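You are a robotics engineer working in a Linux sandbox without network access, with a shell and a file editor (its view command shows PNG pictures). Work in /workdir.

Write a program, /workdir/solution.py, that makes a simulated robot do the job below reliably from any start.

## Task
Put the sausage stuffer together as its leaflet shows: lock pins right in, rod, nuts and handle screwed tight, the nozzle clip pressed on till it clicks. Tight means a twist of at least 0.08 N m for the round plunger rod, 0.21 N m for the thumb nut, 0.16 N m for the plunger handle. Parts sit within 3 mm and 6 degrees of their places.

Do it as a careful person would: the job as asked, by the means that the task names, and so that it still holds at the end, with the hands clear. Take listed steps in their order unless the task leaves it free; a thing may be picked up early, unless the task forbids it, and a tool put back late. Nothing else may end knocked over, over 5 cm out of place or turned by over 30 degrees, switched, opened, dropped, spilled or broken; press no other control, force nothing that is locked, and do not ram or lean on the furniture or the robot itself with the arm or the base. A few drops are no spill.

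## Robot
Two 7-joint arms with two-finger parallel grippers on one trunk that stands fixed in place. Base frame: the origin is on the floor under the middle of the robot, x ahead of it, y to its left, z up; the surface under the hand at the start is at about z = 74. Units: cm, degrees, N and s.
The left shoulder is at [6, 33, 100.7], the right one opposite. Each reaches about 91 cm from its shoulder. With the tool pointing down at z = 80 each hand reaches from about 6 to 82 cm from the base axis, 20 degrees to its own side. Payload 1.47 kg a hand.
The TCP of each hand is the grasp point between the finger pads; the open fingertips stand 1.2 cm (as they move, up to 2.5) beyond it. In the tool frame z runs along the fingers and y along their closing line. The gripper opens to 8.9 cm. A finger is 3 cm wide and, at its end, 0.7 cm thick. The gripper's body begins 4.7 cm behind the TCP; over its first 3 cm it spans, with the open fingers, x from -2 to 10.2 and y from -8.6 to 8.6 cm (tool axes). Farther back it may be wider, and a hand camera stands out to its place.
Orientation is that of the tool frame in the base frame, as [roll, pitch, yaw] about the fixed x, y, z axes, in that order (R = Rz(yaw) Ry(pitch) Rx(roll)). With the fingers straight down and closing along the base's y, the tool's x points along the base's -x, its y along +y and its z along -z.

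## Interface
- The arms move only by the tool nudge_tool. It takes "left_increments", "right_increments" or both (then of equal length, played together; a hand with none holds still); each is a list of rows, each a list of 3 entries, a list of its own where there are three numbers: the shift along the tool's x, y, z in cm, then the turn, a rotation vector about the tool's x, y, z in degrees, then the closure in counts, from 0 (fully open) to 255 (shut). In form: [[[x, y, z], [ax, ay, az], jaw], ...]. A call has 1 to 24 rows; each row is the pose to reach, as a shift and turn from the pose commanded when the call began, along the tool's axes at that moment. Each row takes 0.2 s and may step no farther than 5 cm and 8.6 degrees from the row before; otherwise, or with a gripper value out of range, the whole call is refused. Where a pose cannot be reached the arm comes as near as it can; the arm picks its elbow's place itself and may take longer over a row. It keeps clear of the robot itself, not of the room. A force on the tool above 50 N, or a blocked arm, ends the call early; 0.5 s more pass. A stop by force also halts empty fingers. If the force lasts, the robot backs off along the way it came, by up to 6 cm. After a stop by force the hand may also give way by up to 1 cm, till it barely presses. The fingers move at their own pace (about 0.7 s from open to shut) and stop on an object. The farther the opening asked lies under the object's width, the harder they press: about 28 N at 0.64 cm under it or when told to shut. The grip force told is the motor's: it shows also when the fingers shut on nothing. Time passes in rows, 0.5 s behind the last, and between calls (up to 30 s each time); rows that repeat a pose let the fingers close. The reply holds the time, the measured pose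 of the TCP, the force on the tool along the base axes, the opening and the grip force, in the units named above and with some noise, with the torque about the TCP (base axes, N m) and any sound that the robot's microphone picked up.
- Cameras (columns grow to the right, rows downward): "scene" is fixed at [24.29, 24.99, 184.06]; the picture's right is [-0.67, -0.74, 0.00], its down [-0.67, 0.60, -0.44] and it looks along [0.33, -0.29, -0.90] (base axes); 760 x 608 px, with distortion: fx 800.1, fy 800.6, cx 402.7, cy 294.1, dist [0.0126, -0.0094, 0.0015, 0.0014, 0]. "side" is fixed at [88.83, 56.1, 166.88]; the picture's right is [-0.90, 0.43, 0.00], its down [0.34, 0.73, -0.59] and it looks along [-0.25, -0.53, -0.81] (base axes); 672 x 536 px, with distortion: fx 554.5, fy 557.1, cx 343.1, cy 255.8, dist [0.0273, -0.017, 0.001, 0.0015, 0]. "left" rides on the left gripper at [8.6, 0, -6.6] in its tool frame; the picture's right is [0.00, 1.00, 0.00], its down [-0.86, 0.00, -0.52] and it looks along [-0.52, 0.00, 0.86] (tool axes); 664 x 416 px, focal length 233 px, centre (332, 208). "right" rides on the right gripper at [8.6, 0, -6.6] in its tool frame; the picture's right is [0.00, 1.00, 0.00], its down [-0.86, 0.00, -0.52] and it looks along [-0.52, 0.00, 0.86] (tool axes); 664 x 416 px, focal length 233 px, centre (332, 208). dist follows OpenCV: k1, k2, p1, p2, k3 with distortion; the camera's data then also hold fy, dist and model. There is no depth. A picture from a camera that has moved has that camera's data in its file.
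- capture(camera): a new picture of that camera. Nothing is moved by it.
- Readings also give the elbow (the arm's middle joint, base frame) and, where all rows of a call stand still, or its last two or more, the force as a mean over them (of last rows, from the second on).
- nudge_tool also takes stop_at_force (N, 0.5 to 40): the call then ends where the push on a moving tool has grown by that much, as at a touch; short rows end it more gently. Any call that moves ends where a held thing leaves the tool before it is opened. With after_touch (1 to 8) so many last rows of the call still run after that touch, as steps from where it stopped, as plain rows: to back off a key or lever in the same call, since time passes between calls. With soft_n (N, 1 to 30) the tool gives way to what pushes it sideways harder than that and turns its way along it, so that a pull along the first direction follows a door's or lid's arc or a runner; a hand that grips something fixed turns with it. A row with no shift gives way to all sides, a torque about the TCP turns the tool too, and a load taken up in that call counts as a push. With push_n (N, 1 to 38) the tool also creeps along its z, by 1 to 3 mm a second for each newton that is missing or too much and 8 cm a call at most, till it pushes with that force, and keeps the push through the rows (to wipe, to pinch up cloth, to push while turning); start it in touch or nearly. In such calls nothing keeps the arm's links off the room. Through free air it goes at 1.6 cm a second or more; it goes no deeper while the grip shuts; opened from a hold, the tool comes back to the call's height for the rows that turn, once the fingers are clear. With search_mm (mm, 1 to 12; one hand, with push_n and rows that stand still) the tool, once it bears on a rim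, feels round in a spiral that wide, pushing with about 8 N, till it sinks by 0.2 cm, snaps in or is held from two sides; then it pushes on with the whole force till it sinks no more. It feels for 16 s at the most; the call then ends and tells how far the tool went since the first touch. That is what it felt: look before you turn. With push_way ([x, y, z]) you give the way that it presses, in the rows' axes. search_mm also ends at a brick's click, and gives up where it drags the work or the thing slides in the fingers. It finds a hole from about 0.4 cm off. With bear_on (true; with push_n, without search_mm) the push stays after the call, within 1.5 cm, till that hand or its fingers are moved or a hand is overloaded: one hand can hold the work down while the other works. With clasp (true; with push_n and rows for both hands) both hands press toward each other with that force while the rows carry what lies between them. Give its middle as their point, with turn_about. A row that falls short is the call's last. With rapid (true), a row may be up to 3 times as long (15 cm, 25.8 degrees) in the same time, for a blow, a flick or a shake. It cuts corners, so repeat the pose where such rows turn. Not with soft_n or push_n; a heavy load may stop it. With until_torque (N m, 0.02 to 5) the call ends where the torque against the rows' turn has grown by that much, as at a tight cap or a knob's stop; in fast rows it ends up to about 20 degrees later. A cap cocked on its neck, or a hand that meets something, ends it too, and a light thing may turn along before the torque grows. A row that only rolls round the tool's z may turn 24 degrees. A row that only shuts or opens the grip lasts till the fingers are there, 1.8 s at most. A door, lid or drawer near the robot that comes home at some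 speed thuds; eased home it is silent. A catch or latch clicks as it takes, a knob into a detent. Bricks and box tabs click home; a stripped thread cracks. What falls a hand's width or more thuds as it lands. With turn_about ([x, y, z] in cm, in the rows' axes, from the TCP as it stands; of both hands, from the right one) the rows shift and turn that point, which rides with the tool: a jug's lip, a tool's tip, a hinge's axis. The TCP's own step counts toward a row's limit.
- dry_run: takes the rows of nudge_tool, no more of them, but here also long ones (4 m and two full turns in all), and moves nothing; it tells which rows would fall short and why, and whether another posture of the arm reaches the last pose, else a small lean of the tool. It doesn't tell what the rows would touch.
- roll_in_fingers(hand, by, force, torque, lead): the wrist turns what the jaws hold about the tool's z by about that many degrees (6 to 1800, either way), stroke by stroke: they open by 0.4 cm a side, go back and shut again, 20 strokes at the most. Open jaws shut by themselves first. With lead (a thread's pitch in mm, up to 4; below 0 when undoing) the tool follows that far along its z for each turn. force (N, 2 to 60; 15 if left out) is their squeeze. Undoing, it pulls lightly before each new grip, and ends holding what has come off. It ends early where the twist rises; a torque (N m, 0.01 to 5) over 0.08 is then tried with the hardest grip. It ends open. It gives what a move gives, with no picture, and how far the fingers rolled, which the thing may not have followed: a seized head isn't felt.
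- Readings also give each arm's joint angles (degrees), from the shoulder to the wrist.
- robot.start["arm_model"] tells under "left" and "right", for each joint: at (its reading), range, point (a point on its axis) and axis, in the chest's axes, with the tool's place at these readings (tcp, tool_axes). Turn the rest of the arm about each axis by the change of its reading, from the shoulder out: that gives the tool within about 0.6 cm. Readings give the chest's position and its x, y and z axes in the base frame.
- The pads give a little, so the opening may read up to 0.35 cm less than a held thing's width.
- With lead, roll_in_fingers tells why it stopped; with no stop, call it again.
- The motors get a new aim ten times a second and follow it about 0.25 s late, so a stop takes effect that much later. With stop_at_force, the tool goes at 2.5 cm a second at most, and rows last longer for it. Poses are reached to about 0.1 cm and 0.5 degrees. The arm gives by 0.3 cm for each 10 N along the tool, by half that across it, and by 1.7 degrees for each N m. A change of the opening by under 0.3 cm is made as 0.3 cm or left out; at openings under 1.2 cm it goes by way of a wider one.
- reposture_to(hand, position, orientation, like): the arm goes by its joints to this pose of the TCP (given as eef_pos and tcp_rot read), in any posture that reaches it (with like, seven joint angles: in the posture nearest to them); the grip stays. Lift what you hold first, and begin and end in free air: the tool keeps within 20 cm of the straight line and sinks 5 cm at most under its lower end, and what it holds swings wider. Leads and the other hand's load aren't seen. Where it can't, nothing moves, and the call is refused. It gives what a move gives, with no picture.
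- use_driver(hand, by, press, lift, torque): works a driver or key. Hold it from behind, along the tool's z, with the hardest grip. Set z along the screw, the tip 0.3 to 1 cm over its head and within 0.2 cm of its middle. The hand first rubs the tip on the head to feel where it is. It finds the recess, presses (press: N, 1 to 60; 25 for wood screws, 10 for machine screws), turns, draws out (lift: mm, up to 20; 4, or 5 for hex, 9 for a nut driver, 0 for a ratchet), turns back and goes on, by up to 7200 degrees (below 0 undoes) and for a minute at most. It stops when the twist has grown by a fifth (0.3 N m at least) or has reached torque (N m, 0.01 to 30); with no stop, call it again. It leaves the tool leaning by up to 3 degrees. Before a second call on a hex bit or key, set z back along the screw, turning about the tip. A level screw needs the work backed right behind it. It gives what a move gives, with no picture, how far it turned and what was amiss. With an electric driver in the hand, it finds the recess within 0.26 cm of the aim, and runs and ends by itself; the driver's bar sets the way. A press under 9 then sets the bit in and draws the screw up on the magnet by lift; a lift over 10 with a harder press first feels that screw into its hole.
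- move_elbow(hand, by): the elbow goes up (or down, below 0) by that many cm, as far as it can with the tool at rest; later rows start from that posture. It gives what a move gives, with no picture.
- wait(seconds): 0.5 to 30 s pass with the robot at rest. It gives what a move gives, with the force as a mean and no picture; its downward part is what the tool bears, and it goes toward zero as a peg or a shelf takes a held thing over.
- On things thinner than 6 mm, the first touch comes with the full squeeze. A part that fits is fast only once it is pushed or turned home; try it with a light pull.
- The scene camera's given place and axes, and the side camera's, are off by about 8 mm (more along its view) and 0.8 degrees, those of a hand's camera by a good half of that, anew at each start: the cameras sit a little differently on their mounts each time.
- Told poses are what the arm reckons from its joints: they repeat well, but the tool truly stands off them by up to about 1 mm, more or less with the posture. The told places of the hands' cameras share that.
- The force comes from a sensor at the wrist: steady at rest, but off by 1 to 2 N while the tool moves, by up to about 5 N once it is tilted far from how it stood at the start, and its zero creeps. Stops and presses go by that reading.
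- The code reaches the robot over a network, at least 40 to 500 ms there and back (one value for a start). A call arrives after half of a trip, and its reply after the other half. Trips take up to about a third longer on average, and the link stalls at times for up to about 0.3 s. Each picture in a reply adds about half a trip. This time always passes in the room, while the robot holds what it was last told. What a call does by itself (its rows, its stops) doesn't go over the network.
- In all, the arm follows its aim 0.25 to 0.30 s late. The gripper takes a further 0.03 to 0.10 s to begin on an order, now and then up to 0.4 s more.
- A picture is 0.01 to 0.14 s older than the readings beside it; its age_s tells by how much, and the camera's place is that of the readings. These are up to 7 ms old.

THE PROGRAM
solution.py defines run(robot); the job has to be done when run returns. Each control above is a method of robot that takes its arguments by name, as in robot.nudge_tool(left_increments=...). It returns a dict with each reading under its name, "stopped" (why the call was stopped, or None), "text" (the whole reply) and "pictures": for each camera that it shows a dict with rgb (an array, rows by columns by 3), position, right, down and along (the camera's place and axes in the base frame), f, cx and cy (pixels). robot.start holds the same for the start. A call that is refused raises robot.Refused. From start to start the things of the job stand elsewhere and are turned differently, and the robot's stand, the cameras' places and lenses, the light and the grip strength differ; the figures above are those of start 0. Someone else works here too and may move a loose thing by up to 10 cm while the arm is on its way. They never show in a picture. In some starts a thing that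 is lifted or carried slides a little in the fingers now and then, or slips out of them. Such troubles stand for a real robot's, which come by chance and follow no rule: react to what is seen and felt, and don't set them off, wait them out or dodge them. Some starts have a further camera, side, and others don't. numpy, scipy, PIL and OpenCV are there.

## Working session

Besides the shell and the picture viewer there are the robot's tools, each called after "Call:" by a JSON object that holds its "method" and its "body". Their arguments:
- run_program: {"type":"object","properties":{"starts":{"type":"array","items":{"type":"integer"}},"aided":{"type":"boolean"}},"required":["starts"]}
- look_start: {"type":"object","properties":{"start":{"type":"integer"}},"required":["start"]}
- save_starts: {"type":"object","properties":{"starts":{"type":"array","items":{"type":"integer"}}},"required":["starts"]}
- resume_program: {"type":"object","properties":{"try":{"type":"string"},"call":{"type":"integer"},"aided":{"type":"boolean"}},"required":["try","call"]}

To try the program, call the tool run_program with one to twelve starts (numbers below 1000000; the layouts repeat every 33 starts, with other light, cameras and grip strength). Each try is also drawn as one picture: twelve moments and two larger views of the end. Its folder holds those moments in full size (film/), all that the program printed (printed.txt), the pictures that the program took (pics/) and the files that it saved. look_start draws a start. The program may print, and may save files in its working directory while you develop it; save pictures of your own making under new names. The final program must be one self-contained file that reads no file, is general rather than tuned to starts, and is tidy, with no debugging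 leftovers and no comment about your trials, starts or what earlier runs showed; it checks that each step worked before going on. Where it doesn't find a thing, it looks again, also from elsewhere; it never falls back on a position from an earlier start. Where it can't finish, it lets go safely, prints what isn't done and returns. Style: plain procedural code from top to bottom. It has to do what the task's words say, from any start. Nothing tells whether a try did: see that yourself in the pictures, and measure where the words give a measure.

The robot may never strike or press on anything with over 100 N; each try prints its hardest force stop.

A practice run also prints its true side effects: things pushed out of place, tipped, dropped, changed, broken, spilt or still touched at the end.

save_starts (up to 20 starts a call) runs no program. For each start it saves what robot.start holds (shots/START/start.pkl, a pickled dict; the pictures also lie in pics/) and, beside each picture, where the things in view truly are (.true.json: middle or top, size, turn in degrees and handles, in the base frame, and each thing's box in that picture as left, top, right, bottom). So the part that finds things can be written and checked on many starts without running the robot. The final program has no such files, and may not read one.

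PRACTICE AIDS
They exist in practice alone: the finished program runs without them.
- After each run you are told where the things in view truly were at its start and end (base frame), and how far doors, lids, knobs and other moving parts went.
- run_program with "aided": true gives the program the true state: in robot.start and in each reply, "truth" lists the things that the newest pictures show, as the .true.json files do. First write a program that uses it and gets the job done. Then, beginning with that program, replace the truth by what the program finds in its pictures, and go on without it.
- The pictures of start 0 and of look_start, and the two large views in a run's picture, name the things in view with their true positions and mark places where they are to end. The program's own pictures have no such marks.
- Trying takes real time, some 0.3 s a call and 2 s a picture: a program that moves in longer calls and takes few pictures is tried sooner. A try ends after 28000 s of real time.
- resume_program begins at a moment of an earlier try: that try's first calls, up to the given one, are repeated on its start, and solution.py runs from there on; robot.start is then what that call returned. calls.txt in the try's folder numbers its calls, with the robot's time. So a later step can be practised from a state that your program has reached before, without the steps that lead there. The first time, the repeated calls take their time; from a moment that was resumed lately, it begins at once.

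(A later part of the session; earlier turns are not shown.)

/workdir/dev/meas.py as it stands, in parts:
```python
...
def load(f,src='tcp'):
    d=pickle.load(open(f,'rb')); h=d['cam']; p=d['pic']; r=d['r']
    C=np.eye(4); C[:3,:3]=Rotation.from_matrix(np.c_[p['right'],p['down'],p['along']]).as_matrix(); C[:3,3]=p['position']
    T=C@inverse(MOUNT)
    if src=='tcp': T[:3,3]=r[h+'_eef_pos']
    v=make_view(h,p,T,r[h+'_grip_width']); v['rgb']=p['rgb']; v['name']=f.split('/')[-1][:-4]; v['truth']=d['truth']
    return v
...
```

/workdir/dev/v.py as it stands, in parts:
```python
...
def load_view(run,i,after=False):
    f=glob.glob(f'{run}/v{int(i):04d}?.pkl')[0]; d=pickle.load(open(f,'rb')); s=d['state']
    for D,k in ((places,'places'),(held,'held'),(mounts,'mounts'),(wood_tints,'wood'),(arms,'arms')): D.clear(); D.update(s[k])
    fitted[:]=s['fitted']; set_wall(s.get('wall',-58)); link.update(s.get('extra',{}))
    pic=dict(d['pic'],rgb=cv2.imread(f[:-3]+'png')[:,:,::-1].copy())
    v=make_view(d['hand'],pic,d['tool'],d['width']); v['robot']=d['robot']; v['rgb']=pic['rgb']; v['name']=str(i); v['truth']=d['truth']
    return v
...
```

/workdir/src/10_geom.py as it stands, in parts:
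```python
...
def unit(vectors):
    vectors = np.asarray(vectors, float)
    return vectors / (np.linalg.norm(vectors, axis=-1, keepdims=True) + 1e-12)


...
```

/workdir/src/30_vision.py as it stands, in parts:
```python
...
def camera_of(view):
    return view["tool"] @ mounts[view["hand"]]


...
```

```bash
cd /workdir && cat src/80_steps.py src/90_run.py; cat tmp/f2.py dev/fake.py dev/hooks.py dev/build.py dev/v.py
```

```text
# ---------------------------------------------------------------- bringing a part to its seat

GUIDES = {"seal": ["piston"], "rod": ["piston"], "crossbar": ["post 1", "post 2"], "nut 1": ["post 1"], "nut 2": ["post 2"], "handle": ["rod"]}
ASIDE = {"crossbar": 4.5, "handle": 3.0, "nut": 2.5, "clip": 1.8}      # held so far aside, the part does not hide where it goes
ENTERED = {"rod": 1.0, "nut": 0.95, "handle": 0.97, "clip": 0.95}      # so far from its seat, the part is surely on its way in


def load_pose(hand):
    return arms[hand]["pose"] @ held[hand][1]


def bring(hand, pose, pace, **options):
    """Glide so that the part in the hand comes to a pose."""
    return glide(hand, pose @ inverse(held[hand][1]), pace, **options)


def guided_seat(name):
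    """A part's seat, shifted as far as the parts that it goes on to stand off theirs."""
    offsets = [places[guide][:3, 3] - seat_of(guide)[:3, 3] for guide in GUIDES.get(name, ["base"])]
    return shift(*np.mean(offsets, axis=0)[:2]) @ seat_of(name)


def line_up(hand, name):
    """Hold a part just short of where it goes in. Returns its goal, as this hand's camera sees it, and the way in."""
    kind, way = kind_of(name), places["base"][:3, :3] @ way_of(name)
    _, goal, posture = seating(hand, name, grip_of(hand))
    if goal is None:
        raise Trouble(f"the {name} lies badly in the fingers")
    on_seat = inverse(seat_of(name)) @ goal
    entry = TRAVELS[kind] - SHORT.get(kind, 0)
    side = (goal @ inverse(held[hand][1]))[:3, 1] * (1, 1, 0)
    side = places["base"][:3, 0] if kind == "clip" else side
    side = ASIDE.get(kind, 0) * side * (-1 if side @ (goal[:3, 3] - SHOULDERS[hand]) > 0 else 1)
    travel(hand, shift(*side - max(entry + 2, 2.5) * way) @ goal @ inverse(held[hand][1]), posture)
    hover = -max((2.7 if kind == "barrel" else entry) + 0.7, 0.7) * way
    for attempt in range(4):
        view = look(hand)
        if check_grip(view):
            raise Trouble(f"the {name} has slid in the fingers")
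        if attempt == 0 or name not in GUIDES:
            refit_machine(view)
        for guide in GUIDES.get(name, ()) if attempt == 0 or kind not in ASIDE else ():
            refit_top(guide, view)
        goal = guided_seat(name) @ on_seat
        error = step_between(shift(*hover) @ goal, load_pose(hand))
        if attempt and np.linalg.norm(error[:3]) < 0.3:
            break
        if not bring(hand, shift(*hover) @ goal, 0.8, stop_at_force=5):
            raise Trouble(f"the {name} met something on its way")
    bring(hand, shift(*hover) @ goal, 0.8, stop_at_force=5)
    return goal, way


def insert(hand, name):
    """Put the part in the hand on its seat, feeling round for the way in where it catches."""
    kind = kind_of(name)
    goal, way = line_up(hand, name)
    bring(hand, shift(*(0 if kind in SHORT else 0.3) * way) @ goal, 0.15, stop_at_force=4)
    for width in (3, 5, None):
        if (goal[:3, 3] - load_pose(hand)[:3, 3]) @ way < ENTERED.get(kind, 0.4):
            return
        if width and kind not in ("gasket", "seal", "piston"):
            nudge(hand, [np.zeros(6)] * 2, push_n=8, search_mm=width, push_way=(way @ arms[hand]["aim"][:3, :3]).tolist())
    raise Trouble(f"the {name} did not go in")


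def note_fitted(name):
    places[name] = guided_seat(name)
    fitted.append(name)


def seen_on_seat(hand, name, spread=(0.25, 0.25, 0.25, 3, 3, 0)):
    """Look at a fitted part. Returns its pose in the axes of its seat, and how well the picture shows it."""
    view = look(hand)
    refit_machine(view)
    pose, share = refit(name, [view], spread)
    return inverse(seat_of(name)) @ pose, share


def press(hand, tool, posture, back, force):
    """Push with the fingers from the offset back towards a pose. Returns how far short of it they stop."""
    make_way_for(hand)
    travel(hand, shift(*back) @ tool, posture)
    glide(hand, shift(*-(0.3 + 0.03 * force) * unit(back)) @ tool, 0.2, stop_at_force=force)
    short = (arms[hand]["pose"][:3, 3] - tool[:3, 3]) @ unit(back)
    glide(hand, shift(*back + 1.5 * Z) @ tool, 0.8)
    return short


def level_ring(hand, name):
    """Press a ring down where it has caught on its way."""
    thickness, width = {"gasket": (0.58, 8.35), "seal": (0.78, 6.75)}[name]
    for _ in range(4):
        pose, share = seen_on_seat(hand, name)
        if share < 0.35 or np.hypot(*pose[:2, 3]) > 1.0:
            break
        if angle_between(pose[:3, 2], Z) < 2.5 and pose[2, 3] < 0.18:
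            return
        top = seat_of(name) @ shift(*pose[:2, 3], thickness + fingertip(width)) @ turn(z=heading(pose[:3, 2]))
        tools = [(abs(wrapped(angle - 90, 180)) / 15, top @ turn(z=angle) @ DOWN) for angle in range(0, 360, 30)]
        hand, tool, posture = choose_touch(tools, 3 * Z, width, [name, "piston", "base"])
        set_jaws(hand, width)
        press(hand, tool, posture, 3 * Z, 7)
    raise Trouble(f"the {name} does not lie on its seat")


def push_pin_home(name):
    """The fingers that hold a pin cannot follow it right in, so a fingertip pushes it the rest of the way."""
    seat = seat_of(name)
    tools = [(abs(swing) / 30 + abs(tilt - 35) / 30, seat @ turn(z=swing) @ DOWN @ turn(y=-tilt) @ shift(1.5, 0, -fingertip(0)))
             for tilt in (25, 35, 45) for swing in (0, 20, -20)]
    hand, tool, posture = choose_touch(tools, -3 * seat[:3, 0], 0, [name])
    set_jaws(hand, 0)
    for force, height in ((8, 0), (14, 0.3), (14, -0.3)):
        if press(hand, shift(z=height) @ tool, posture, -3 * seat[:3, 0], force) < 0.35:
            return
    raise Trouble(f"the {name} does not go right in")


def press_clip(hand):
    """Press the clip on till it clicks: with the fingers that hold it, then if need be with a fingertip."""
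    bring(hand, shift(z=-1.0) @ load_pose(hand), 0.15, stop_at_force=24)
    let_go(hand)
    note_fitted("clip")
    top = seat_of("clip") @ shift(0.2, 0, 1.38)
    tools = [(abs(tilt - 35) / 20, top @ shift(z=0.7 * np.sin(np.radians(tilt))) @ turn(y=-tilt) @ DOWN @ turn(z=spin) @ shift(z=-fingertip(0)))
             for tilt in (35, 45, 55) for spin in (90, -90)]
    for force in (30, 38, None):
        if any("snap" in sound or "click" in sound for sound in sounds):
            return hand
        if force:
            hand, tool, posture = choose_touch(tools, 2 * Z - places["base"][:3, 0] / 4, 0, ["clip"])
            set_jaws(hand, 0)
            press(hand, tool, posture, 2 * Z - places["base"][:3, 0] / 4, force)
    raise Trouble("the clip does not click")


# ---------------------------------------------------------------- screwing

TIGHT = {"rod": 0.08, "nut": 0.21, "handle": 0.16}
PITCH = {"rod": 0.1, "nut": 0.125, "handle": 0.1}
ROLL_LIMIT = 160
GIVE = 0.05         # cm that the arm gives along the tool for each newton


def rolled(hand):
    """How far the last joint stands from the middle of its range; clockwise seen from above counts up."""
    return SIGNS[hand][6] * arms[hand]["joints"][6]


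def roll(hand, angle, sink=0.0, pace=23.5, **options):
    count = int(np.ceil(abs(angle) / pace)) or 1
    return nudge(hand, [np.array([0, 0, sink, 0, 0, angle]) * row / count for row in range(1, count + 1)], **options)


def twist(hand):
    return arms[hand]["torque"][2]


def upright(hand, place):
    """The tool's pose at a place, pointing straight down and turned as it is now."""
    return aimed(place, -Z, arms[hand]["aim"][:3, 0])


def regrip(hand, name, place, back):
    """Open the fingers, turn the wrist back and close them again. Returns the twist that is read with no load."""
    clear = 2.4 if name == "handle" else 0.7 * arms[hand]["crept"]
    set_jaws(hand, arms[hand]["gripped"] + 1.3)
    if clear:
        glide(hand, upright(hand, place + clear * Z), 1.3)
    roll(hand, -back)
    unloaded = twist(hand)
    there = glide(hand, upright(hand, place), 0.7, stop_at_force=8)
    if there:
        set_jaws(hand, 0)
    if not there or abs(arms[hand]["width"] - arms[hand]["gripped"]) > 0.45:
        raise Trouble(f"the fingers lost their hold on the {name}")
    return unloaded


def tighten(hand, name, place):
    """Turn on in small steps till the twist is well above what is asked, or the fingers slip above it."""
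    unloaded, twists = regrip(hand, name, place, max(0, rolled(hand) - 40)), [0.0]
    for _ in range(18):
        nudge(hand, [np.array([0, 0, 0, 0, 0, 4.0])] * 2)
        twists.append(twist(hand) - unloaded)
        if np.mean(twists[-2:]) > 1.5 * TIGHT[kind_of(name)]:
            return True
    return np.mean(twists[-6:]) > 1.15 * TIGHT[kind_of(name)]


def tighten_handle(hand, place):
    """Nothing holds the plunger but the piston's friction, so the fingertips press on the handle as they turn it.

    The handle ends along the crossbar. Returns whether it is tight.
    """
    top = place + (load_pose(hand)[2, 3] + 3.14 + fingertip(6) - arms[hand]["pose"][2, 3]) * Z
    left = (heading(load_pose(hand)[:3, 0]) - heading(places["base"][:3, 0]) - 50) % 180 + 50
    across, twists = 90, []
    set_jaws(hand, arms[hand]["gripped"] + 1.3)
    while left > 1:
        glide(hand, upright(hand, top + 0.8 * Z), 1.0)
        roll(hand, (rolled(hand) + across + ROLL_LIMIT) % 180 - ROLL_LIMIT - rolled(hand))
        set_jaws(hand, 6)
        unloaded, weightless = twist(hand), arms[hand]["force"][2]
        if glide(hand, upright(hand, top - 0.5 * Z), 0.2, stop_at_force=4):
            raise Trouble("the fingertips missed the handle")
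        for _ in range(3):
            nudge(hand, [np.array([0, 0, GIVE * (25 + weightless - arms[hand]["force"][2]), 0, 0, 0])] * 2)
        angle = min(left, 130)
        for _ in range(4):
            roll(hand, angle / 4, pace=5)
            twists.append(twist(hand) - unloaded)
            if twists[-1] > 0.8:
                raise Trouble("the handle is caught on something")
        left, across = left - angle, 0
    glide(hand, upright(hand, top + 0.8 * Z), 0.5)
    roll(hand, 90 if rolled(hand) < 0 else -90)
    return np.mean(twists[-3:]) > 1.2 * TIGHT["handle"]


def screw_tight(hand, name):
    """Screw on the part in the hand, which has entered its thread."""
    kind = kind_of(name)
    place = np.r_[load_pose(hand)[:2, 3], arms[hand]["pose"][2, 3]]
    lowest = place[2] + seat_of(name)[2, 3] - load_pose(hand)[2, 3] - 0.1
    for _ in range(26):
        back = rolled(hand) + ROLL_LIMIT
        regrip(hand, name, place, back // 180 * 180 if kind == "handle" else back)
        angle = min(ROLL_LIMIT - rolled(hand), 180 if kind == "handle" else 320)
        sink, before = PITCH[kind] * angle / 360, rolled(hand)
        if kind == "handle":
            nudge(hand, [np.array([0, 0, 8 * GIVE, 0, 0, 0])])
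        stopped = roll(hand, angle, sink, until_torque=0.065)["stopped"]
        place[2] = max(lowest, place[2] - sink * (rolled(hand) - before) / angle)
        if (stopped or place[2] == lowest) and (tighten_handle(hand, place) if kind == "handle" else tighten(hand, name, place)):
            return
    raise Trouble(f"the {name} does not come tight")


def hold_piston(hand):
    """Grip the piston's hub so that the other hand has room to turn the rod."""
    sweep = moved_solids(joined(tube(4, 20, 23), tube(7.5, 23, 28), tube(11.5, 28, 60))["solids"], places["base"])
    grip = choose_grip("piston", lambda hand, grip: crowding(sweep, [grip["tool"]], grip["opening"]), [hand], ("seal",))
    if grip is None:
        raise Trouble("no hand can hold the piston")
    make_way_for(hand)
    grasp("piston", grip, (0.2, 0.2, 0.02, 0, 0, 0))


def centre_plunger(hand):
    """The barrel fits closely, so the plunger is lifted by its rod and set down in the very middle."""
    for _ in range(4):
        view = look(hand)
        refit_machine(view)
        refit_top("piston", view)
        offset = (places["piston"] - seat_of("piston"))[:2, 3]
        if np.linalg.norm(offset) < 0.11:
            break
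        start = arms[hand]["aim"]
        glide(hand, shift(z=0.5) @ start)
        glide(hand, shift(*-offset, 0.5) @ start)
        glide(hand, shift(*-offset, -0.2) @ start, 0.15, stop_at_force=3)
        places["piston"] = seat_of("piston")
    places["seal"] = guided_seat("seal")


# ---------------------------------------------------------------- the job

STEPS = ("gasket", "piston", "seal", "rod", "barrel", "post 2", "post 1", "pin 1", "pin 2", "crossbar", "nut 1", "nut 2", "handle", "nozzle", "clip")


def confirm(hand, name):
    """See that a part is on its seat, from more sides if the first look leaves a doubt."""
    views = [look(hand)]
    refit_machine(views[0])
    for second in (False, True):
        views += close_views(hand, apply(places[name], middle_of(name))) if second else []
        pose, share = refit(name, views, (0.25, 0.25, 0.25, 2, 2, 4))
        offset = apply(pose, middle_of(name)) - apply(seat_of(name), middle_of(name))
        if share > 0.4 and abs(offset).max() < 0.45 and angle_between(pose[:3, 2], Z) < 6:
            return
    fitted.remove(name)
    lost[name] = places[name][:3, 3]
    raise Trouble(f"the {name} is not on its seat")


def fit_part(name):
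    kind = kind_of(name)
    if name not in fitted:
        hand = fetch(name)
        if kind == "rod":
            hold_piston(OTHER[hand])
        else:
            make_way_for(hand)
        sounds.clear()
        insert(hand, name)
        if kind in SCREWED:
            screw_tight(hand, name)
        if kind == "rod":
            draw_back(OTHER[hand])
            make_way_for(hand)
            centre_plunger(hand)
        if kind == "clip":
            return confirm(press_clip(hand), name)
        let_go(hand)
        note_fitted(name)
    if kind in ("gasket", "seal"):
        level_ring(hand, name)
    elif kind == "pin":
        push_pin_home(name)
    else:
        confirm(hand, name)
exec(open('/workdir/dev/fake.py').read())
def screw_tight(hand,name):
    solids=np.vstack([obstacles(),arm_solids(OTHER[hand])]); q=arms[hand]['joints']
    g=min(hand_gap(solids,arms[hand]['pose']@turn(z=a),arms[hand]['width']+1.3) for a in range(0,360,15))
    if g<0.3: note('sweep',name,round(g,2))
    if name=='handle': glide(hand,shift(z=2.4)@arms[hand]['aim']); glide(hand,shift(z=-2.4)@arms[hand]['aim'])
def press_clip(hand): let_go(hand); note_fitted('clip'); return hand
def wrap(fn,f):
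    old=globals()[fn]
    def new(*a,**k): f(*a,**k); return old(*a,**k)
    globals()[fn]=new
OUT=[]
wrap('take',lambda n,g: OUT.append(f"{n.replace(' ','')[:6]}:{g['hand'][0]}{g['total']:.0f}"))
wrap('hand_over',lambda h,p: OUT.append(f">{p['total']:.0f}"))
wrap('put_down',lambda h,s: OUT.append("v"))
def job(n):
    OUT.clear(); places.update(load_start(n)); t=time.process_time()
    try:
        link['now']='base'; bring_base_near(); OUT.append('|%d,%d|'%tuple(places['base'][:2,3].round()))
        for name in STEPS: link['now']=name; fit_part(name)
    except Trouble as e:
        OUT.append('FAIL '+link['now']+': '+str(e)); pickle.dump({'places':places,'held':held,'mounts':mounts,'wood':{},'arms':arms,'fitted':fitted,'wall':ROOM['wall']},open(f'/workdir/tmp/fail{n}.pkl','wb'))
    return f"{n} cpu{time.process_time()-t:.0f} "+' '.join(OUT)+(' '+str(NOTES) if NOTES else '')
if __name__=='__main__':
    from multiprocessing import Pool
    with Pool(2) as p:
        for r in p.imap(job,[int(a) for a in sys.argv[1:]] or range(33)): print(r,flush=True)
# kinematic stand-in: no physics, no pictures
exec(open('/workdir/dev/lib.py').read())
exec(open('/workdir/dev/truthpose.py').read())
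from tr import truth
import warnings; warnings.filterwarnings('ignore')
WALL={n:-49.1 for n in range(33)}; WALL.update({n:-54.1 for n in (0,6,17,20,24,32)}); WALL.update({n:-59.1 for n in (3,4,8,18,23)})
NOTES=[]
def note(*a): NOTES.append(' '.join(str(x) for x in a))
class Fake:
    class Refused(Exception): pass
    def __init__(s,start):
        s.start=start; s.q={h:np.array(start[h+'_joint angles']) for h in HANDS}; s.w={h:8.88 for h in HANDS}; s.target={h:0 for h in HANDS}; s.t=0; s.calls=0
        s.T={h:forward(h,s.q[h])[0][0] for h in HANDS}
    def reply(s):
        r={'stopped':None,'t':s.t}; s.calls+=1
        for h in HANDS:
            r.update({h+'_eef_pos':s.T[h][:3,3],h+'_tcp_rot':Rotation.from_matrix(s.T[h][:3,:3]).as_euler('xyz',degrees=True),h+'_joint angles':s.q[h],h+'_grip_width':s.w[h],h+'_grip_force':0,h+'_wrist_force':[0,0,0],h+'_torque':[0,0,0]})
        return r
    def ik(s,h,T,q):
        q=q.copy()
        for _ in range(12):
            Ts=forward(h,np.vstack([q,q+1e-3*np.eye(7)]))[0]; e=step_between(Ts[0],T)
            if abs(e).max()<0.01: break
            J=np.array([step_between(Ts[0],x) for x in Ts[1:]]).T/1e-3
            q=np.clip(q+np.clip(J.T@np.linalg.solve(J@J.T+1e-4*np.eye(6),e),-8,8),LOWEST,HIGHEST)
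        return q,abs(step_between(forward(h,q)[0][0],T)).max()
    def nudge_tool(s,**k):
        for h in HANDS:
            rows=k.get(h+'_increments')
            if not rows: continue
            T0=s.T[h]; worst=0
            for i,(a,b,j) in enumerate(rows):
                if i%4==3 or i==len(rows)-1:
                    T=stepped(T0,np.r_[a,b]); s.q[h],miss=s.ik(h,T,s.q[h]); worst=max(worst,miss); s.T[h]=T
            s.t+=0.2*len(rows)+0.8
            if worst>0.15: note('SHORT',link.get('now'),h,round(worst,2),s.q[h].round())
            if wall_room(h,s.q[h])[0]<1.0 and np.any(a): note('WALL',link.get('now'),wall_room(h,s.q[h]).round(1))
            s.w[h]=max(WIDEST*(1-j/255),s.target[h] if j==255 else 0)
        return s.reply()
    def reposture_to(s,hand,position,orientation,like):
        T=shift(*position); T[:3,:3]=Rotation.from_euler('xyz',orientation,degrees=True).as_matrix()
        s.t+=1.5+abs(np.array(like)-s.q[hand]).max()/40; s.q[hand]=s.ik(hand,T,np.array(like))[0]; s.T[hand]=T
        return s.reply()
    def wait(s,seconds): s.t+=seconds; return s.reply()
def look(hand): return {'hand':hand,'tool':arms[hand]['pose'],'width':arms[hand]['width']}
def refit(name,*a,**k): return places[name],0.9
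def refit_machine(v): return 0.9
def refit_top(n,v): return 0.9
def refit_held(v,*a,**k): return held[v['hand']][1],0.9
_grasp=grasp
def grasp(name,grip,*a,**k):
    link['robot'].target[grip['hand']]=grip['width']; return _grasp(name,grip,*a,**k)
def load_start(n):
    s=pickle.load(open(f'/workdir/shots/{n}/start.pkl','rb'))
    for D in (places,held,lost,arms,link): D.clear()
    fitted.clear(); NOTES.clear(); set_wall(WALL[n%33]); link['robot']=Fake(s); take_readings(link['robot'].reply())
    P=truth_poses(truth(n)); P.update(truth_fixtures(P)); return P


# ================= development hooks (never in the final file)
import warnings; warnings.filterwarnings('ignore')
import time as _time, pickle as _pickle, sys as _sys, traceback as _tb, os as _os
np.set_printoptions(precision=2, suppress=True, linewidth=200)
_L = {'f': None, 'calls': 0, 'pics': 0, 't': 0, 'truth': None, 'last': None}
def log(*a):
    if _L['f'] is None: _L['f'] = open('log.txt', 'w', buffering=1)
    print(f"[{_L['calls']} {_L['t']:.0f}s]", *a, file=_L['f'])
def say(*a): log('##', *a)
def _state(): return {'places': dict(places), 'held': dict(held), 'wall': ROOM['wall'], 'lost': dict(lost), 'fitted': list(fitted), 'mounts': dict(mounts), 'wood': dict(wood_tints), 'arms': {h: dict(a) for h, a in arms.items()}, 'calls': _L['calls'], 'extra': {k: v for k, v in link.items() if k != 'robot'}}
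def checkpoint(tag):
    log('CHECKPOINT', tag); _pickle.dump(_state(), open(f"cp_{tag.replace(' ', '_')}.pkl", 'wb'))
def restore(robot, s):
    link['robot'] = robot; link.update(s.get('extra', {}))
    places.update(s['places']); held.update(s['held']); set_wall(s.get('wall', -58)); lost.update(s.get('lost', {})); fitted.extend(s['fitted']); mounts.update(s['mounts']); wood_tints.update(s['wood']); arms.update(s['arms']); [a.setdefault('crept',False) for a in arms.values()]; [a.setdefault('gripped',a['width']) for a in arms.values()]; _L['calls'] = s['calls']
def _p(T): return ' '.join(f'{v:.2f}' for v in T[:3, 3]) + ' | ' + ' '.join(f'{v:.1f}' for v in Rotation.from_matrix(T[:3, :3]).as_euler('xyz', degrees=True))
def _v(v, d=2): return ' '.join(f'{x:.{d}f}' for x in v)
_order = order
def order(control, **kw):
    try: r = _order(control, **kw)
    except Exception as e:
        _L['calls'] += 1; log('REFUSED', control, e); raise
    _L['calls'] += 1; _L['t'] = r['t']; _L['last'] = r
    hands = [h for h in HANDS if kw.get('hand') == h or h + '_increments' in kw] or [_L.get('hand', 'left')]
    _L['hand'] = hands[0]
    extra = [f'{k}: {r[k]}' for k in r if not k.startswith(('left_', 'right_', 'chest', 'left joints', 'right joints')) and k not in ('t', 'text', 'truth', 'pictures', 'stopped', 'hardest press of base, trunk or arm so far')]
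    opts = {k: v for k, v in kw.items() if not k.endswith('_increments') and k not in ('hand', 'position', 'orientation', 'like')}
    for h in hands:
        a = arms[h]; rows = kw.get(h + '_increments')
        log(control[:5], h[0], (f'{len(rows)}r j{rows[-1][2]}' if rows else ''), opts or '', _p(a['pose']), 'F', _v(a['force'], 1), 'T', _v(a['torque']), 'w', a['width'], a['squeeze'], 'q', _v(a['joints'], 0), 'ey', round(min(99, wall_room(h, a['joints'])[0])),
            ('dq %.0f' % abs(a['joints'] - kw['like']).max() if 'like' in kw else ''), ('STOP ' + r['stopped'].replace('stopped in ', '').replace('the force on the tool changed by as much', 'force')[:110]) if r['stopped'] else '', extra or '')
    return r
_view_from = view_from
def view_from(hand, picture):
    v = _view_from(hand, picture); _L['pics'] += 1; v['id'] = f"v{_L['calls']:04d}"
    cv2.imwrite(f"{v['id']}{hand[0]}.png", picture['rgb'][:, :, ::-1])
    _pickle.dump({'hand': hand, 'tool': v['tool'], 'width': v['width'], 'robot': v['robot'], 'pic': {k: x for k, x in picture.items() if k != 'rgb'}, 'state': _state(), 'truth': _L['truth']}, open(f"{v['id']}{hand[0]}.pkl", 'wb'))
    return v
def look(hand):
    r = link['robot'].capture(camera=hand); _L['calls'] += 1; _L['truth'] = r.get('truth')
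    log('look', hand)
    return view_from(hand, r['pictures'][hand])
def truth_of(*words):
    return [(t['name'], t['centre'], t['yaw'], t['tilt'], t['foot_top_z']) for t in _L['truth'] or [] if any(w in t['name'] for w in words)]
_refit = refit
def refit(name, views, *a, **k):
    pose, share = _refit(name, views, *a, **k)
    log('refit', name, _p(pose), 'moved', _v(apply(pose, middle_of(name)) - apply(places[name], middle_of(name))), f'share {share:.2f}')
    return pose, share
_refit_held = refit_held
def refit_held(view, *a, **k):
    pose, share = _refit_held(view, *a, **k); name, g = held[view['hand']]
    c = shift(z=fingertip(view['width']) - 0.8)
    log('held', name, 'change', _v(step_between(c, pose @ inverse(g) @ c)), f'share {share:.2f}')
    return pose, share
_refit_machine = refit_machine
def refit_machine(view):
    b = places['base']; s = _refit_machine(view); log('machine moved', _v(step_between(b, places['base'])), f'share {s:.2f}'); return s
_calibrate = calibrate
def calibrate(views):
    s = _calibrate(views); log('calibrated', round(s, 2), len(views), *[h + ' ' + _v(step_between(MOUNT, mounts[h])) for h in HANDS], 'base', _p(places['base'])); return s
_choose_grip = choose_grip
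def choose_grip(name, *a, **k):
    t = _time.process_time(); g = _choose_grip(name, *a, **k)
    log('grip', name, None if g is None else (g['hand'], _p(g['tool']), round(g['total'], 2)), f'cpu {_time.process_time() - t:.1f}'); return g
_refit_top = refit_top
def refit_top(name, view):
    b = places[name]; s = _refit_top(name, view); log('top', name, _v(places[name][:2, 3]), 'off seat', _v(places[name][:2, 3] - seat_of(name)[:2, 3]), f'share {s:.2f}'); return s
_line_up = line_up
def line_up(hand, name):
    g, w = _line_up(hand, name); log('lined up', name, 'err', _v(step_between(g, load_pose(hand))), truth_of(kind_of(name))); _L['goal'] = g; return g, w
_insert = insert
def insert(hand, name):
    _insert(hand, name); log('inserted', name, _v(step_between(_L['goal'], load_pose(hand))))
_press = press
def press(*a, **k):
    s = _press(*a, **k); log('pressed, short', round(s, 2)); return s
import sys,glob,base64,pickle
# usage: build.py final | build.py dev [exp.py] [checkpoint.pkl]
src=''.join(open(f).read() for f in sorted(glob.glob('/workdir/src/*.py')))
if sys.argv[1]=='dev':
    src+=open('/workdir/dev/hooks.py').read()+'\n'+open('/workdir/dev/truthpose.py').read()
    for a in sys.argv[2:]:
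        if a.endswith('.pkl'):
            raw=open(a,'rb').read(); src+=f"\nimport base64\nSTATE=_pickle.loads(base64.b64decode({base64.b64encode(raw)!r}))\n"; print('resume at call',pickle.loads(raw)['calls'])
        else: src+='\n'+open(a).read()
    src+='''
_run=run
def run(robot):
    t=_time.time()
    try: _run(robot)
    except BaseException: log(_tb.format_exc()); print(_tb.format_exc()[-700:])
    log('END real',round(_time.time()-t),'cpu',round(_time.process_time()))
'''
open('/workdir/solution.py','w').write(src); compile(src,'s','exec'); print(len(src.splitlines()),'lines')
# usage: v.py RUN "ids" [cols] [size] [names for overlay/crop, comma separated; '-' none] [raw]
exec(open('/workdir/dev/lib.py').read())
def load_view(run,i,after=False):
    f=glob.glob(f'{run}/v{int(i):04d}?.pkl')[0]; d=pickle.load(open(f,'rb')); s=d['state']
    for D,k in ((places,'places'),(held,'held'),(mounts,'mounts'),(wood_tints,'wood'),(arms,'arms')): D.clear(); D.update(s[k])
    fitted[:]=s['fitted']; set_wall(s.get('wall',-58)); link.update(s.get('extra',{}))
    pic=dict(d['pic'],rgb=cv2.imread(f[:-3]+'png')[:,:,::-1].copy())
    v=make_view(d['hand'],pic,d['tool'],d['width']); v['robot']=d['robot']; v['rgb']=pic['rgb']; v['name']=str(i); v['truth']=d['truth']
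    return v
def tile(v,items,size=520,draw=True,pad=14,gain=None):
    E=[outline(v,m,p,o) for m,p,o in items]; E=[e for e in E if len(e['pixels'])>2]
    if E:
        px=np.vstack([e['pixels'] for e in E]); lo=px.min(0)-pad; hi=px.max(0)+pad
    else: lo=np.zeros(2); hi=np.array([664,416.])
    s=size/max(hi-lo); M=np.array([[s,0,-lo[0]*s],[0,s,-lo[1]*s]])
    im=cv2.warpAffine(v['rgb'][:,:,::-1],M,(int((hi-lo)[0]*s),int((hi-lo)[1]*s)),flags=cv2.INTER_CUBIC)
    im=(255*(im/255.*(gain or min(2.5,215/np.percentile(im,98)))).clip(0,1)**0.8).astype(np.uint8)
    for e in E if draw else ():
        miss,cl=match_edges(v,e,2)
        for q,m,c in zip(e['pixels'],miss,cl): cv2.circle(im,tuple(((q-lo)*s*4).astype(int)),5,(0,255,0) if abs(m)<1 and c>0.25 else (255,0,255),-1,cv2.LINE_AA,2)
    if v['tool'][0,0]<0.3: im=im[::-1,::-1].copy()
    cv2.putText(im,v['name'],(4,16),0,0.5,(0,255,255),1); return im
def sheet(tiles,cols,out='/workdir/tmp/a.png'):
    rows=[]
    for i in range(0,len(tiles),cols):
        r=tiles[i:i+cols]; H=max(t.shape[0] for t in r); rows.append(np.hstack([cv2.copyMakeBorder(t,0,H-t.shape[0],0,2,0) for t in r]))
    W=max(r.shape[1] for r in rows); cv2.imwrite(out,np.vstack([cv2.copyMakeBorder(r,0,2,0,W-r.shape[1],0) for r in rows]))
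def items_of(v,names):
    it=[]
    fingers=moved_solids(joined(pad_shape(v['width']),linkage_shape(v['width']))['solids'],v['tool'])
    for n in names:
        if n in places: it.append((shape_of(n),places[n],np.vstack([solids_of(o for o in places if o!=n),v['robot']])))
        for h,(m,g) in held.items():
            if m==n: it.append((shape_of(n),(v['tool'] if h==v['hand'] else arms[h]['pose'])@g,np.vstack([solids_of(places),fingers])))
    return it
if __name__=='__main__':
    a=sys.argv; run=glob.glob('/workdir/runs/'+a[1]+'*')[0]; cols=int(a[3]) if len(a)>3 else 3; size=int(a[4]) if len(a)>4 else 520
    names=a[5].split(',') if len(a)>5 else []
    T=[]
    for i in a[2].split():
        v=load_view(run,i); T.append(tile(v,items_of(v,names),size,draw=len(a)<7))
    sheet(T,cols)
```

```bash
cd /workdir && cat dev/lib.py dev/truthpose.py dev/tr.py dev/exp2.py; (OMP_NUM_THREADS=1 nohup python3 tmp/f2.py > tmp/f2.out 2>&1 &); ls runs/035_start4 | head -50
```

```text
import sys,pickle,glob,json,time,os
sys.path.insert(0,'/workdir/dev')
for f in sorted(glob.glob('/workdir/src/*.py')): exec(compile(open(f).read(),f,'exec'))
np.set_printoptions(precision=2,suppress=True,linewidth=170)
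def load_cp(f):
    s=pickle.load(open(glob.glob(f)[0],'rb'))
    for D,k in ((places,'places'),(held,'held'),(mounts,'mounts'),(wood_tints,'wood'),(arms,'arms')): D.clear(); D.update(s[k])
    fitted[:]=s['fitted']; set_wall(s.get('wall',-58)); link.update(s.get('extra',{}))
def who(tool,width,without=()):
    r=sorted((round(float(hand_gap(solids_of([n]),tool,width)),2),n) for n in places if n not in without)
    return r[:2]
NAMES={'stuffer base':'base','yellow gasket':'gasket','white piston':'piston','blue seal':'seal','steel barrel':'barrel','square post':'post','lock pin':'pin','red crossbar':'crossbar','white nozzle':'nozzle','thumb nut':'nut','round plunger rod':'rod','plunger handle':'handle','nozzle clip':'clip'}
def truth_poses(T,flip=False):
    P={}; cnt={}
    for t in sorted(T,key=lambda t:-t['centre'][1]):
        if t['name'] not in NAMES: continue
        k=NAMES[t['name']]; n=k
        if k in('post','pin','nut'): cnt[k]=cnt.get(k,0)+1; n=f'{k} {cnt[k]}'
        R=turn(z=t['yaw']+90)
        if k in('handle','clip') and t['tilt']>45: R=R@turn(y=-90 if flip else 90)
        if k=='crossbar' or k=='post': R=turn(z=wrapped(t['yaw']+90,180))
        mid=np.array([0,0,3.7]) if k=='base' else middle_of(k)
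        P[n]=shift(*t['centre'])@R@shift(*-mid)
        if k in('base','piston','barrel','nut','crossbar') and t['foot_top_z'][0]<74.1: P[n][2,3]=BENCH
    return P
def truth_fixtures(P):
    g,s=P['gasket'][:3,3],P['seal'][:3,3]; m=(g*1.06+s*0.94)/2
    F={'rails':shift(m[0],m[1],BENCH)@turn(z=heading(g-s)-90)}
    if 'rod' in P: F['rack']=shift(*P['rod'][:2,3],BENCH)@turn(z=heading(P['post 1'][:3,0]))
    if 'nozzle' in P: F['cradle']=shift(z=-2.8)@P['nozzle']
    b=P['base'][:3,3]
    F['leaflet']=shift(b[0]+10.5,b[1],BENCH)
    return F
import pickle, json, glob, numpy as np
def truth(n):
    T=[]
    for f in sorted(glob.glob(f'/workdir/shots/{n}/pics/*.true.json')):
        for t in json.load(open(f))['things']:
            if not any(u['name']==t['name'] and u['centre']==t['centre'] for u in T): T.append(t)
    return T
def run(robot):
    link['robot']=robot; take_readings(robot.start); _L['truth']=robot.start['truth']; set_wall(-49)
    for h in HANDS: learn_wood(h,robot.start['pictures'][h])
    find_wall(view_from('right',robot.start['pictures']['right'])); log('wall',ROOM['wall'])
    places['unknown']=shift(z=BENCH)
    V=bench_views('left')+bench_views('right'); del places['unknown']
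    P=truth_poses(robot.start['truth']); 
    places.update(P); places.update(truth_fixtures(P))
    W=close_views('right',apply(places['base'],(-1,0,4)))+close_views('left',apply(places['base'],(-1,0,4)))
    log(len(V),len(W))
calls.txt
film
film.png
log.txt
pics
printed.txt
solution.py
v0000r.pkl
v0000r.png
v0004l.pkl
v0004l.png
v0006l.pkl
v0006l.png
v0009l.pkl
v0009l.png
v0011l.pkl
v0011l.png
v0015r.pkl
v0015r.png
v0017r.pkl
v0017r.png
v0020r.pkl
v0020r.png
v0022r.pkl
v0022r.png
v0024r.pkl
v0024r.png
v0026r.pkl
v0026r.png
v0028r.pkl
v0028r.png
v0031l.pkl
v0031l.png
v0033l.pkl
v0033l.png
v0035l.pkl
v0035l.png
```

```bash
cd /workdir && python3 dev/v.py 035_start4 "4 6 9 11 15 17 20 22" 2 664 && python3 -c "
import json,glob
for f in sorted(glob.glob('shots/4/pics/*scene*.true.json')):
    for t in json.load(open(f))['things']: print({k:v for k,v in t.items() if k in ('name','centre','size','yaw','tilt')})
"
```

```text
{'name': 'stuffer base', 'centre': [69.6, -3.6, 77.7], 'size': [21.6, 13.2, 7.4], 'yaw': -83.0, 'tilt': 0}
{'name': 'yellow gasket', 'centre': [52.4, -22.2, 75.5], 'size': [9.4, 9.4, 0.6], 'yaw': -85.0, 'tilt': 0}
{'name': 'white piston', 'centre': [69.3, -22.3, 76.3], 'size': [7.9, 7.9, 4.6], 'yaw': 156.0, 'tilt': 0}
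{'name': 'blue seal', 'centre': [53.3, -33.7, 75.6], 'size': [8.0, 8.0, 0.8], 'yaw': -85.0, 'tilt': 0}
{'name': 'steel barrel', 'centre': [35.2, -10.5, 79.0], 'size': [8.7, 8.7, 10.0], 'yaw': -4.0, 'tilt': 0}
{'name': 'square post', 'centre': [73.5, 25.5, 84.3], 'size': [1.4, 1.4, 19.1], 'yaw': -90.0, 'tilt': 0}
{'name': 'lock pin', 'centre': [52.7, 5.1, 74.8], 'size': [1.9, 1.6, 5.0], 'yaw': -103.0, 'tilt': 90}
{'name': 'square post', 'centre': [73.5, 15.5, 84.3], 'size': [1.4, 1.4, 19.1], 'yaw': -90.0, 'tilt': 0}
{'name': 'lock pin', 'centre': [57.2, 0.9, 74.8], 'size': [1.9, 1.6, 5.0], 'yaw': -89.0, 'tilt': 90}
{'name': 'red crossbar', 'centre': [68.2, -43.9, 74.7], 'size': [19.6, 3.2, 1.4], 'yaw': 172.0, 'tilt': 0}
{'name': 'white nozzle', 'centre': [61.0, 25.3, 76.8], 'size': [3.6, 3.6, 9.2], 'yaw': -90.0, 'tilt': 90}
{'name': 'thumb nut', 'centre': [57.4, -5.5, 74.9], 'size': [3.0, 2.9, 1.8], 'yaw': 96.0, 'tilt': 0}
{'name': 'thumb nut', 'centre': [49.6, -1.7, 74.9], 'size': [3.0, 2.9, 1.8], 'yaw': 73.0, 'tilt': 0}
{'name': 'round plunger rod', 'centre': [73.5, 20.5, 81.1], 'size': [1.4, 1.4, 12.7], 'yaw': -90.0, 'tilt': 0}
{'name': 'plunger handle', 'centre': [63.3, 14.8, 75.1], 'size': [9.6, 2.2, 3.2], 'yaw': 141.0, 'tilt': 90}
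{'name': 'nozzle clip', 'centre': [43.9, 28.6, 74.7], 'size': [5.9, 1.4, 2.8], 'yaw': -164.0, 'tilt': 90}
```

View /workdir/tmp/a.png

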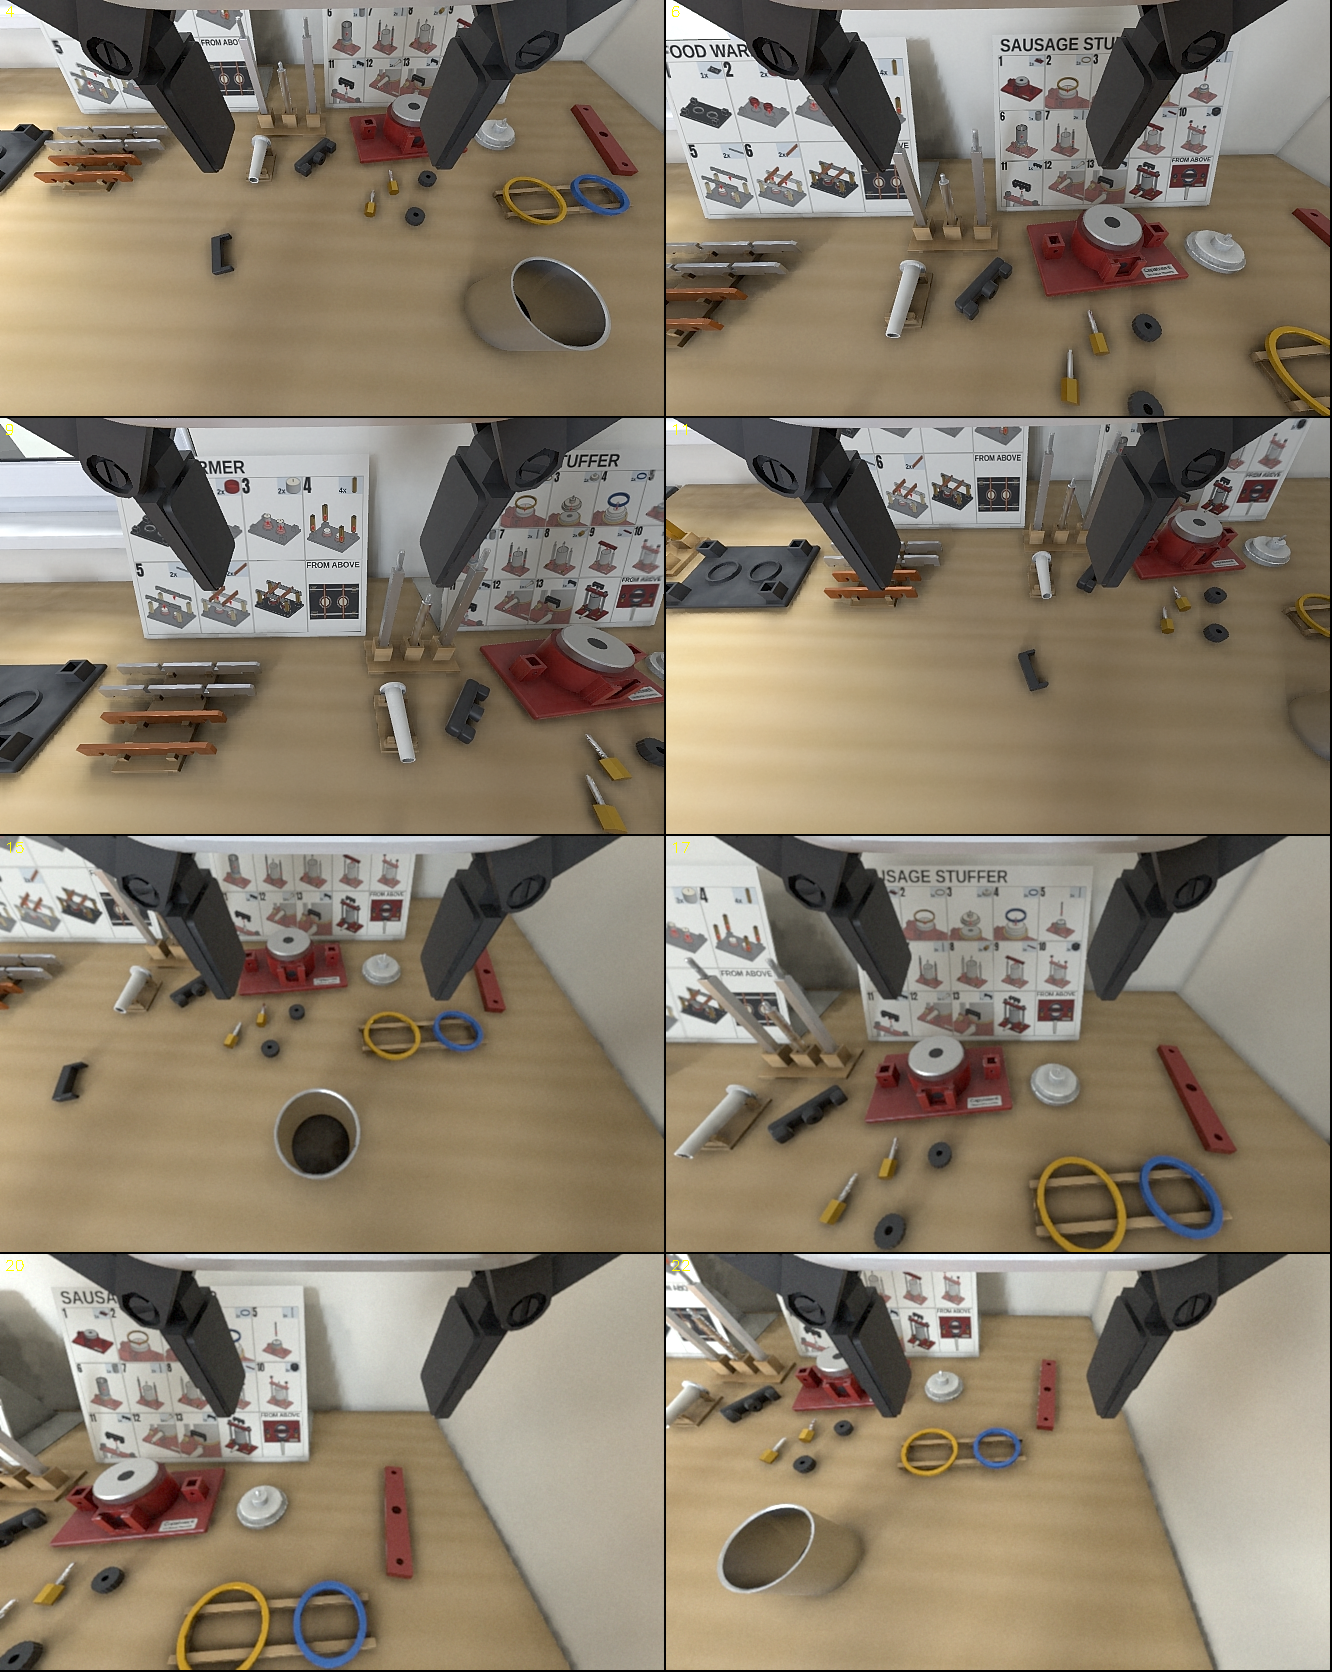

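```bash
cd /workdir && cat dev/dims.py; cat tmp/f2.out; python3 - <<'E'
exec(open('/workdir/dev/v.py').read().split("if __name__")[0])
run='/workdir/runs/035_start4'
def ray(i,px):
    v=load_view(run,i); C=camera_of(v); d=np.r_[(np.array(px)-v['centre'])/v['f'],1]; return C[:3,3],unit(C[:3,:3]@d)
def tri(*obs):
    A=np.zeros((3,3));b=np.zeros(3)
    for i,px in obs:
        o,d=ray(i,px); M=np.eye(3)-np.outer(d,d); A+=M; b+=M@o
    return np.linalg.solve(A,b)
print('own BL',tri((6,(997-666,210)),(17,(866-666,1040-836)),(20,(93,1461-1254))))
print('own BR',tri((6,(1209-666,205)),(17,(1080-666,1040-836)),(20,(309,1459-1254))))
print('own TL',tri((6,(992-666,35)),(20,(52,1287-1254))))
print('own TR',tri((17,(1092-666,867-836)),(20,(307,1288-1254))))
print('oth BL',tri((6,(706-666,219)),(9,(145,639-418))))
print('oth BR',tri((6,(913-666,214)),(9,(367,636-418))))
print('oth TR',tri((6,(905-666,38)),(9,(369,455-418))))
E
```

```text
# fit shape dimensions on logged views: each view gets its own free pose of the part
__name__='x'; exec(open('/workdir/dev/v.py').read())
def dimfit(build,dims,cases,spread=(.2,.2,.15,.5,.5,.5),dsp=0.15,reaches=(6,5,4,3,3,2,2,2),fixed=(),show=True,cols=4,size=380):
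    """cases: (view, pose, blind solids)"""
    keys=[k for k in dims if k not in fixed]; nk=len(keys); n=nk+6*len(cases); x=np.zeros(n)
    sp=np.r_[np.full(nk,dsp),np.tile(spread,len(cases))]+1e-5
    dd=lambda x:{**dims,**{k:dims[k]+x[i] for i,k in enumerate(keys)}}
    for reach in reaches:
        m=build(dd(x)); ds={}
        for i in range(nk):
            for eps in (1e-4,-1e-4):
                y=x.copy(); y[i]+=eps; m2=build(dd(y))
                if m2['edges'].shape==m['edges'].shape: ds[i]=(m2['edges']-m['edges'])/eps; break
        J=[];R=[];W=[];E=m['edges']
        for ci,(v,P0,blind) in enumerate(cases):
            o=nk+6*ci; P=stepped(P0,x[o:o+6]); C=v['cam']; e=outline(v,m,P,blind,C)
            if len(e['points'])<4: continue
            idx=np.array([np.argmin(abs(np.linalg.norm(E[:,:3]-p,axis=1)-E[:,12])+abs(((p-E[:,:3])*E[:,3:6]).sum(1))) for p in e['points']])
            miss,cl=match_edges(v,e,reach); j=np.zeros((len(miss),n))
            f=lambda P,pts:((pixels_of(v,apply(inverse(C)@P,pts))-e['pixels'])*e['normals']).sum(1)/1e-3
            for k in range(6): y=x[o:o+6].copy(); y[k]+=1e-3; j[:,o+k]=f(stepped(P0,y),e['points'])
            off=unit(e['points']-E[idx,:3])
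            for i,dE in ds.items(): j[:,i]=f(P,e['points']+1e-3*(dE[idx,:3]+dE[idx,12:13]*off))
            J.append(j);R.append(miss);W.append(cl**2)
        J=np.vstack(J);R=np.hstack(R);W=np.hstack(W);st=np.zeros(n)
        for sc in np.linspace(reach,max(.5,reach/5),5):
            t=W/(1+((R-J@st)/sc)**2)**2; st=np.linalg.solve((J.T*t)@J+np.diag(sp**-2),J.T@(t*R)-x/sp**2)
        x+=st
    res=R-J@st; print('inl',round(np.mean((abs(res)<1)&(W>.06)),3),{k:round(float(v),3) for k,v in dd(x).items()})
    print('pose offsets mean',x[nk:].reshape(-1,6).mean(0),'sd',x[nk:].reshape(-1,6).std(0))
    if show:
        T=[]
        for ci,(v,P0,blind) in enumerate(cases[:12]):
            mounts[v['hand']]=inverse(v['tool'])@v['cam']; T.append(tile(v,[(build(dd(x)),stepped(P0,x[nk+6*ci:][:6]),blind)],size))
        sheet(T,cols)
    return dd(x)
def case(run,i,name,pose=None):
    v=load_view(glob.glob(f'/workdir/runs/{run}*')[0],i); v['cam']=camera_of(v)
    (m,P,o),=items_of(v,[name]); return v,(P if pose is None else pose),o
0 cpu67 pin2:l0 v nut2:r0 v |59,0| gasket:r4 piston:r1 seal:r4 rod:l1 barrel:r5 post2:l1 post1:l1 pin1:l4 pin2:l5 crossb:r0 nut1:l1 nut2:r1 handle:l1 >1 nozzle:l2 clip:l3
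1 cpu70 pin2:l0 v nut2:l0 v gasket:r2 v |59,2| gasket:r2 piston:r0 seal:r4 rod:l1 barrel:r5 post2:l1 post1:l1 pin1:l5 pin2:r6 crossb:r0 nut1:l1 nut2:r1 handle:l2 >1 nozzle:l2 clip:l2 ['SHORT nozzle left 1.63 [-18.   6.  12. 152.  -1.   7. 175.]', 'SHORT nozzle left 0.7 [-16.   6.  10. 152.   0.   7. 175.]']
own BL [ 13.2   13.05 138.29]
own BR [ 12.65 -29.72 139.39]
own TL [ 38.16  13.89 155.85]
own TR [ 38.24 -29.95 157.97]
oth BL [  9.99  72.88 137.7 ]
oth BR [ 15.97  27.74 133.37]
oth TR [ 38.32  27.91 152.17]
```

```bash
cd /workdir && python3 - <<'E'
exec(open('/workdir/dev/v.py').read().split("if __name__")[0])
run='/workdir/runs/035_start4'
def ray(i,px):
    v=load_view(run,i); C=camera_of(v); d=np.r_[(np.array([663,415])-px-v['centre'])/v['f'],1]; return C[:3,3],unit(C[:3,:3]@d)
def tri(*obs):
    A=np.zeros((3,3));b=np.zeros(3)
    for i,px in obs:
        o,d=ray(i,px); M=np.eye(3)-np.outer(d,d); A+=M; b+=M@o
    return np.linalg.solve(A,b)
print('own BL',tri((6,(997-666,210)),(17,(866-666,1040-836)),(20,(93,1461-1254))))
print('own BR',tri((6,(1209-666,205)),(17,(1080-666,1040-836)),(20,(309,1459-1254))))
print('own TL',tri((6,(992-666,35)),(20,(52,1287-1254))))
print('own TR',tri((17,(1092-666,867-836)),(20,(307,1288-1254))))
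print('oth BL',tri((6,(706-666,219)),(9,(145,639-418))))
print('oth BR',tri((6,(913-666,214)),(9,(367,636-418))))
print('oth TR',tri((6,(905-666,38)),(9,(369,455-418))))
E
python3 - <<'E'
import cv2,numpy as np
T=[]
for n in (4,27,15,16):
    im=cv2.imread(f'/workdir/shots/{n}/pics/000_scene.png'); T.append(im[:500,:700])
cv2.imwrite('/workdir/tmp/a.png',np.vstack([np.hstack(T[:2]),np.hstack(T[2:])]))
E
```

```text
own BL [79.6  13.15 74.25]
own BR [ 80.16 -29.43  74.26]
own TL [96.24 13.92 99.99]
own TR [ 97.13 -29.64  99.81]
oth BL [77.24 69.58 73.45]
oth BR [74.69 27.86 77.07]
oth TR [92.46 27.99 99.95]
```

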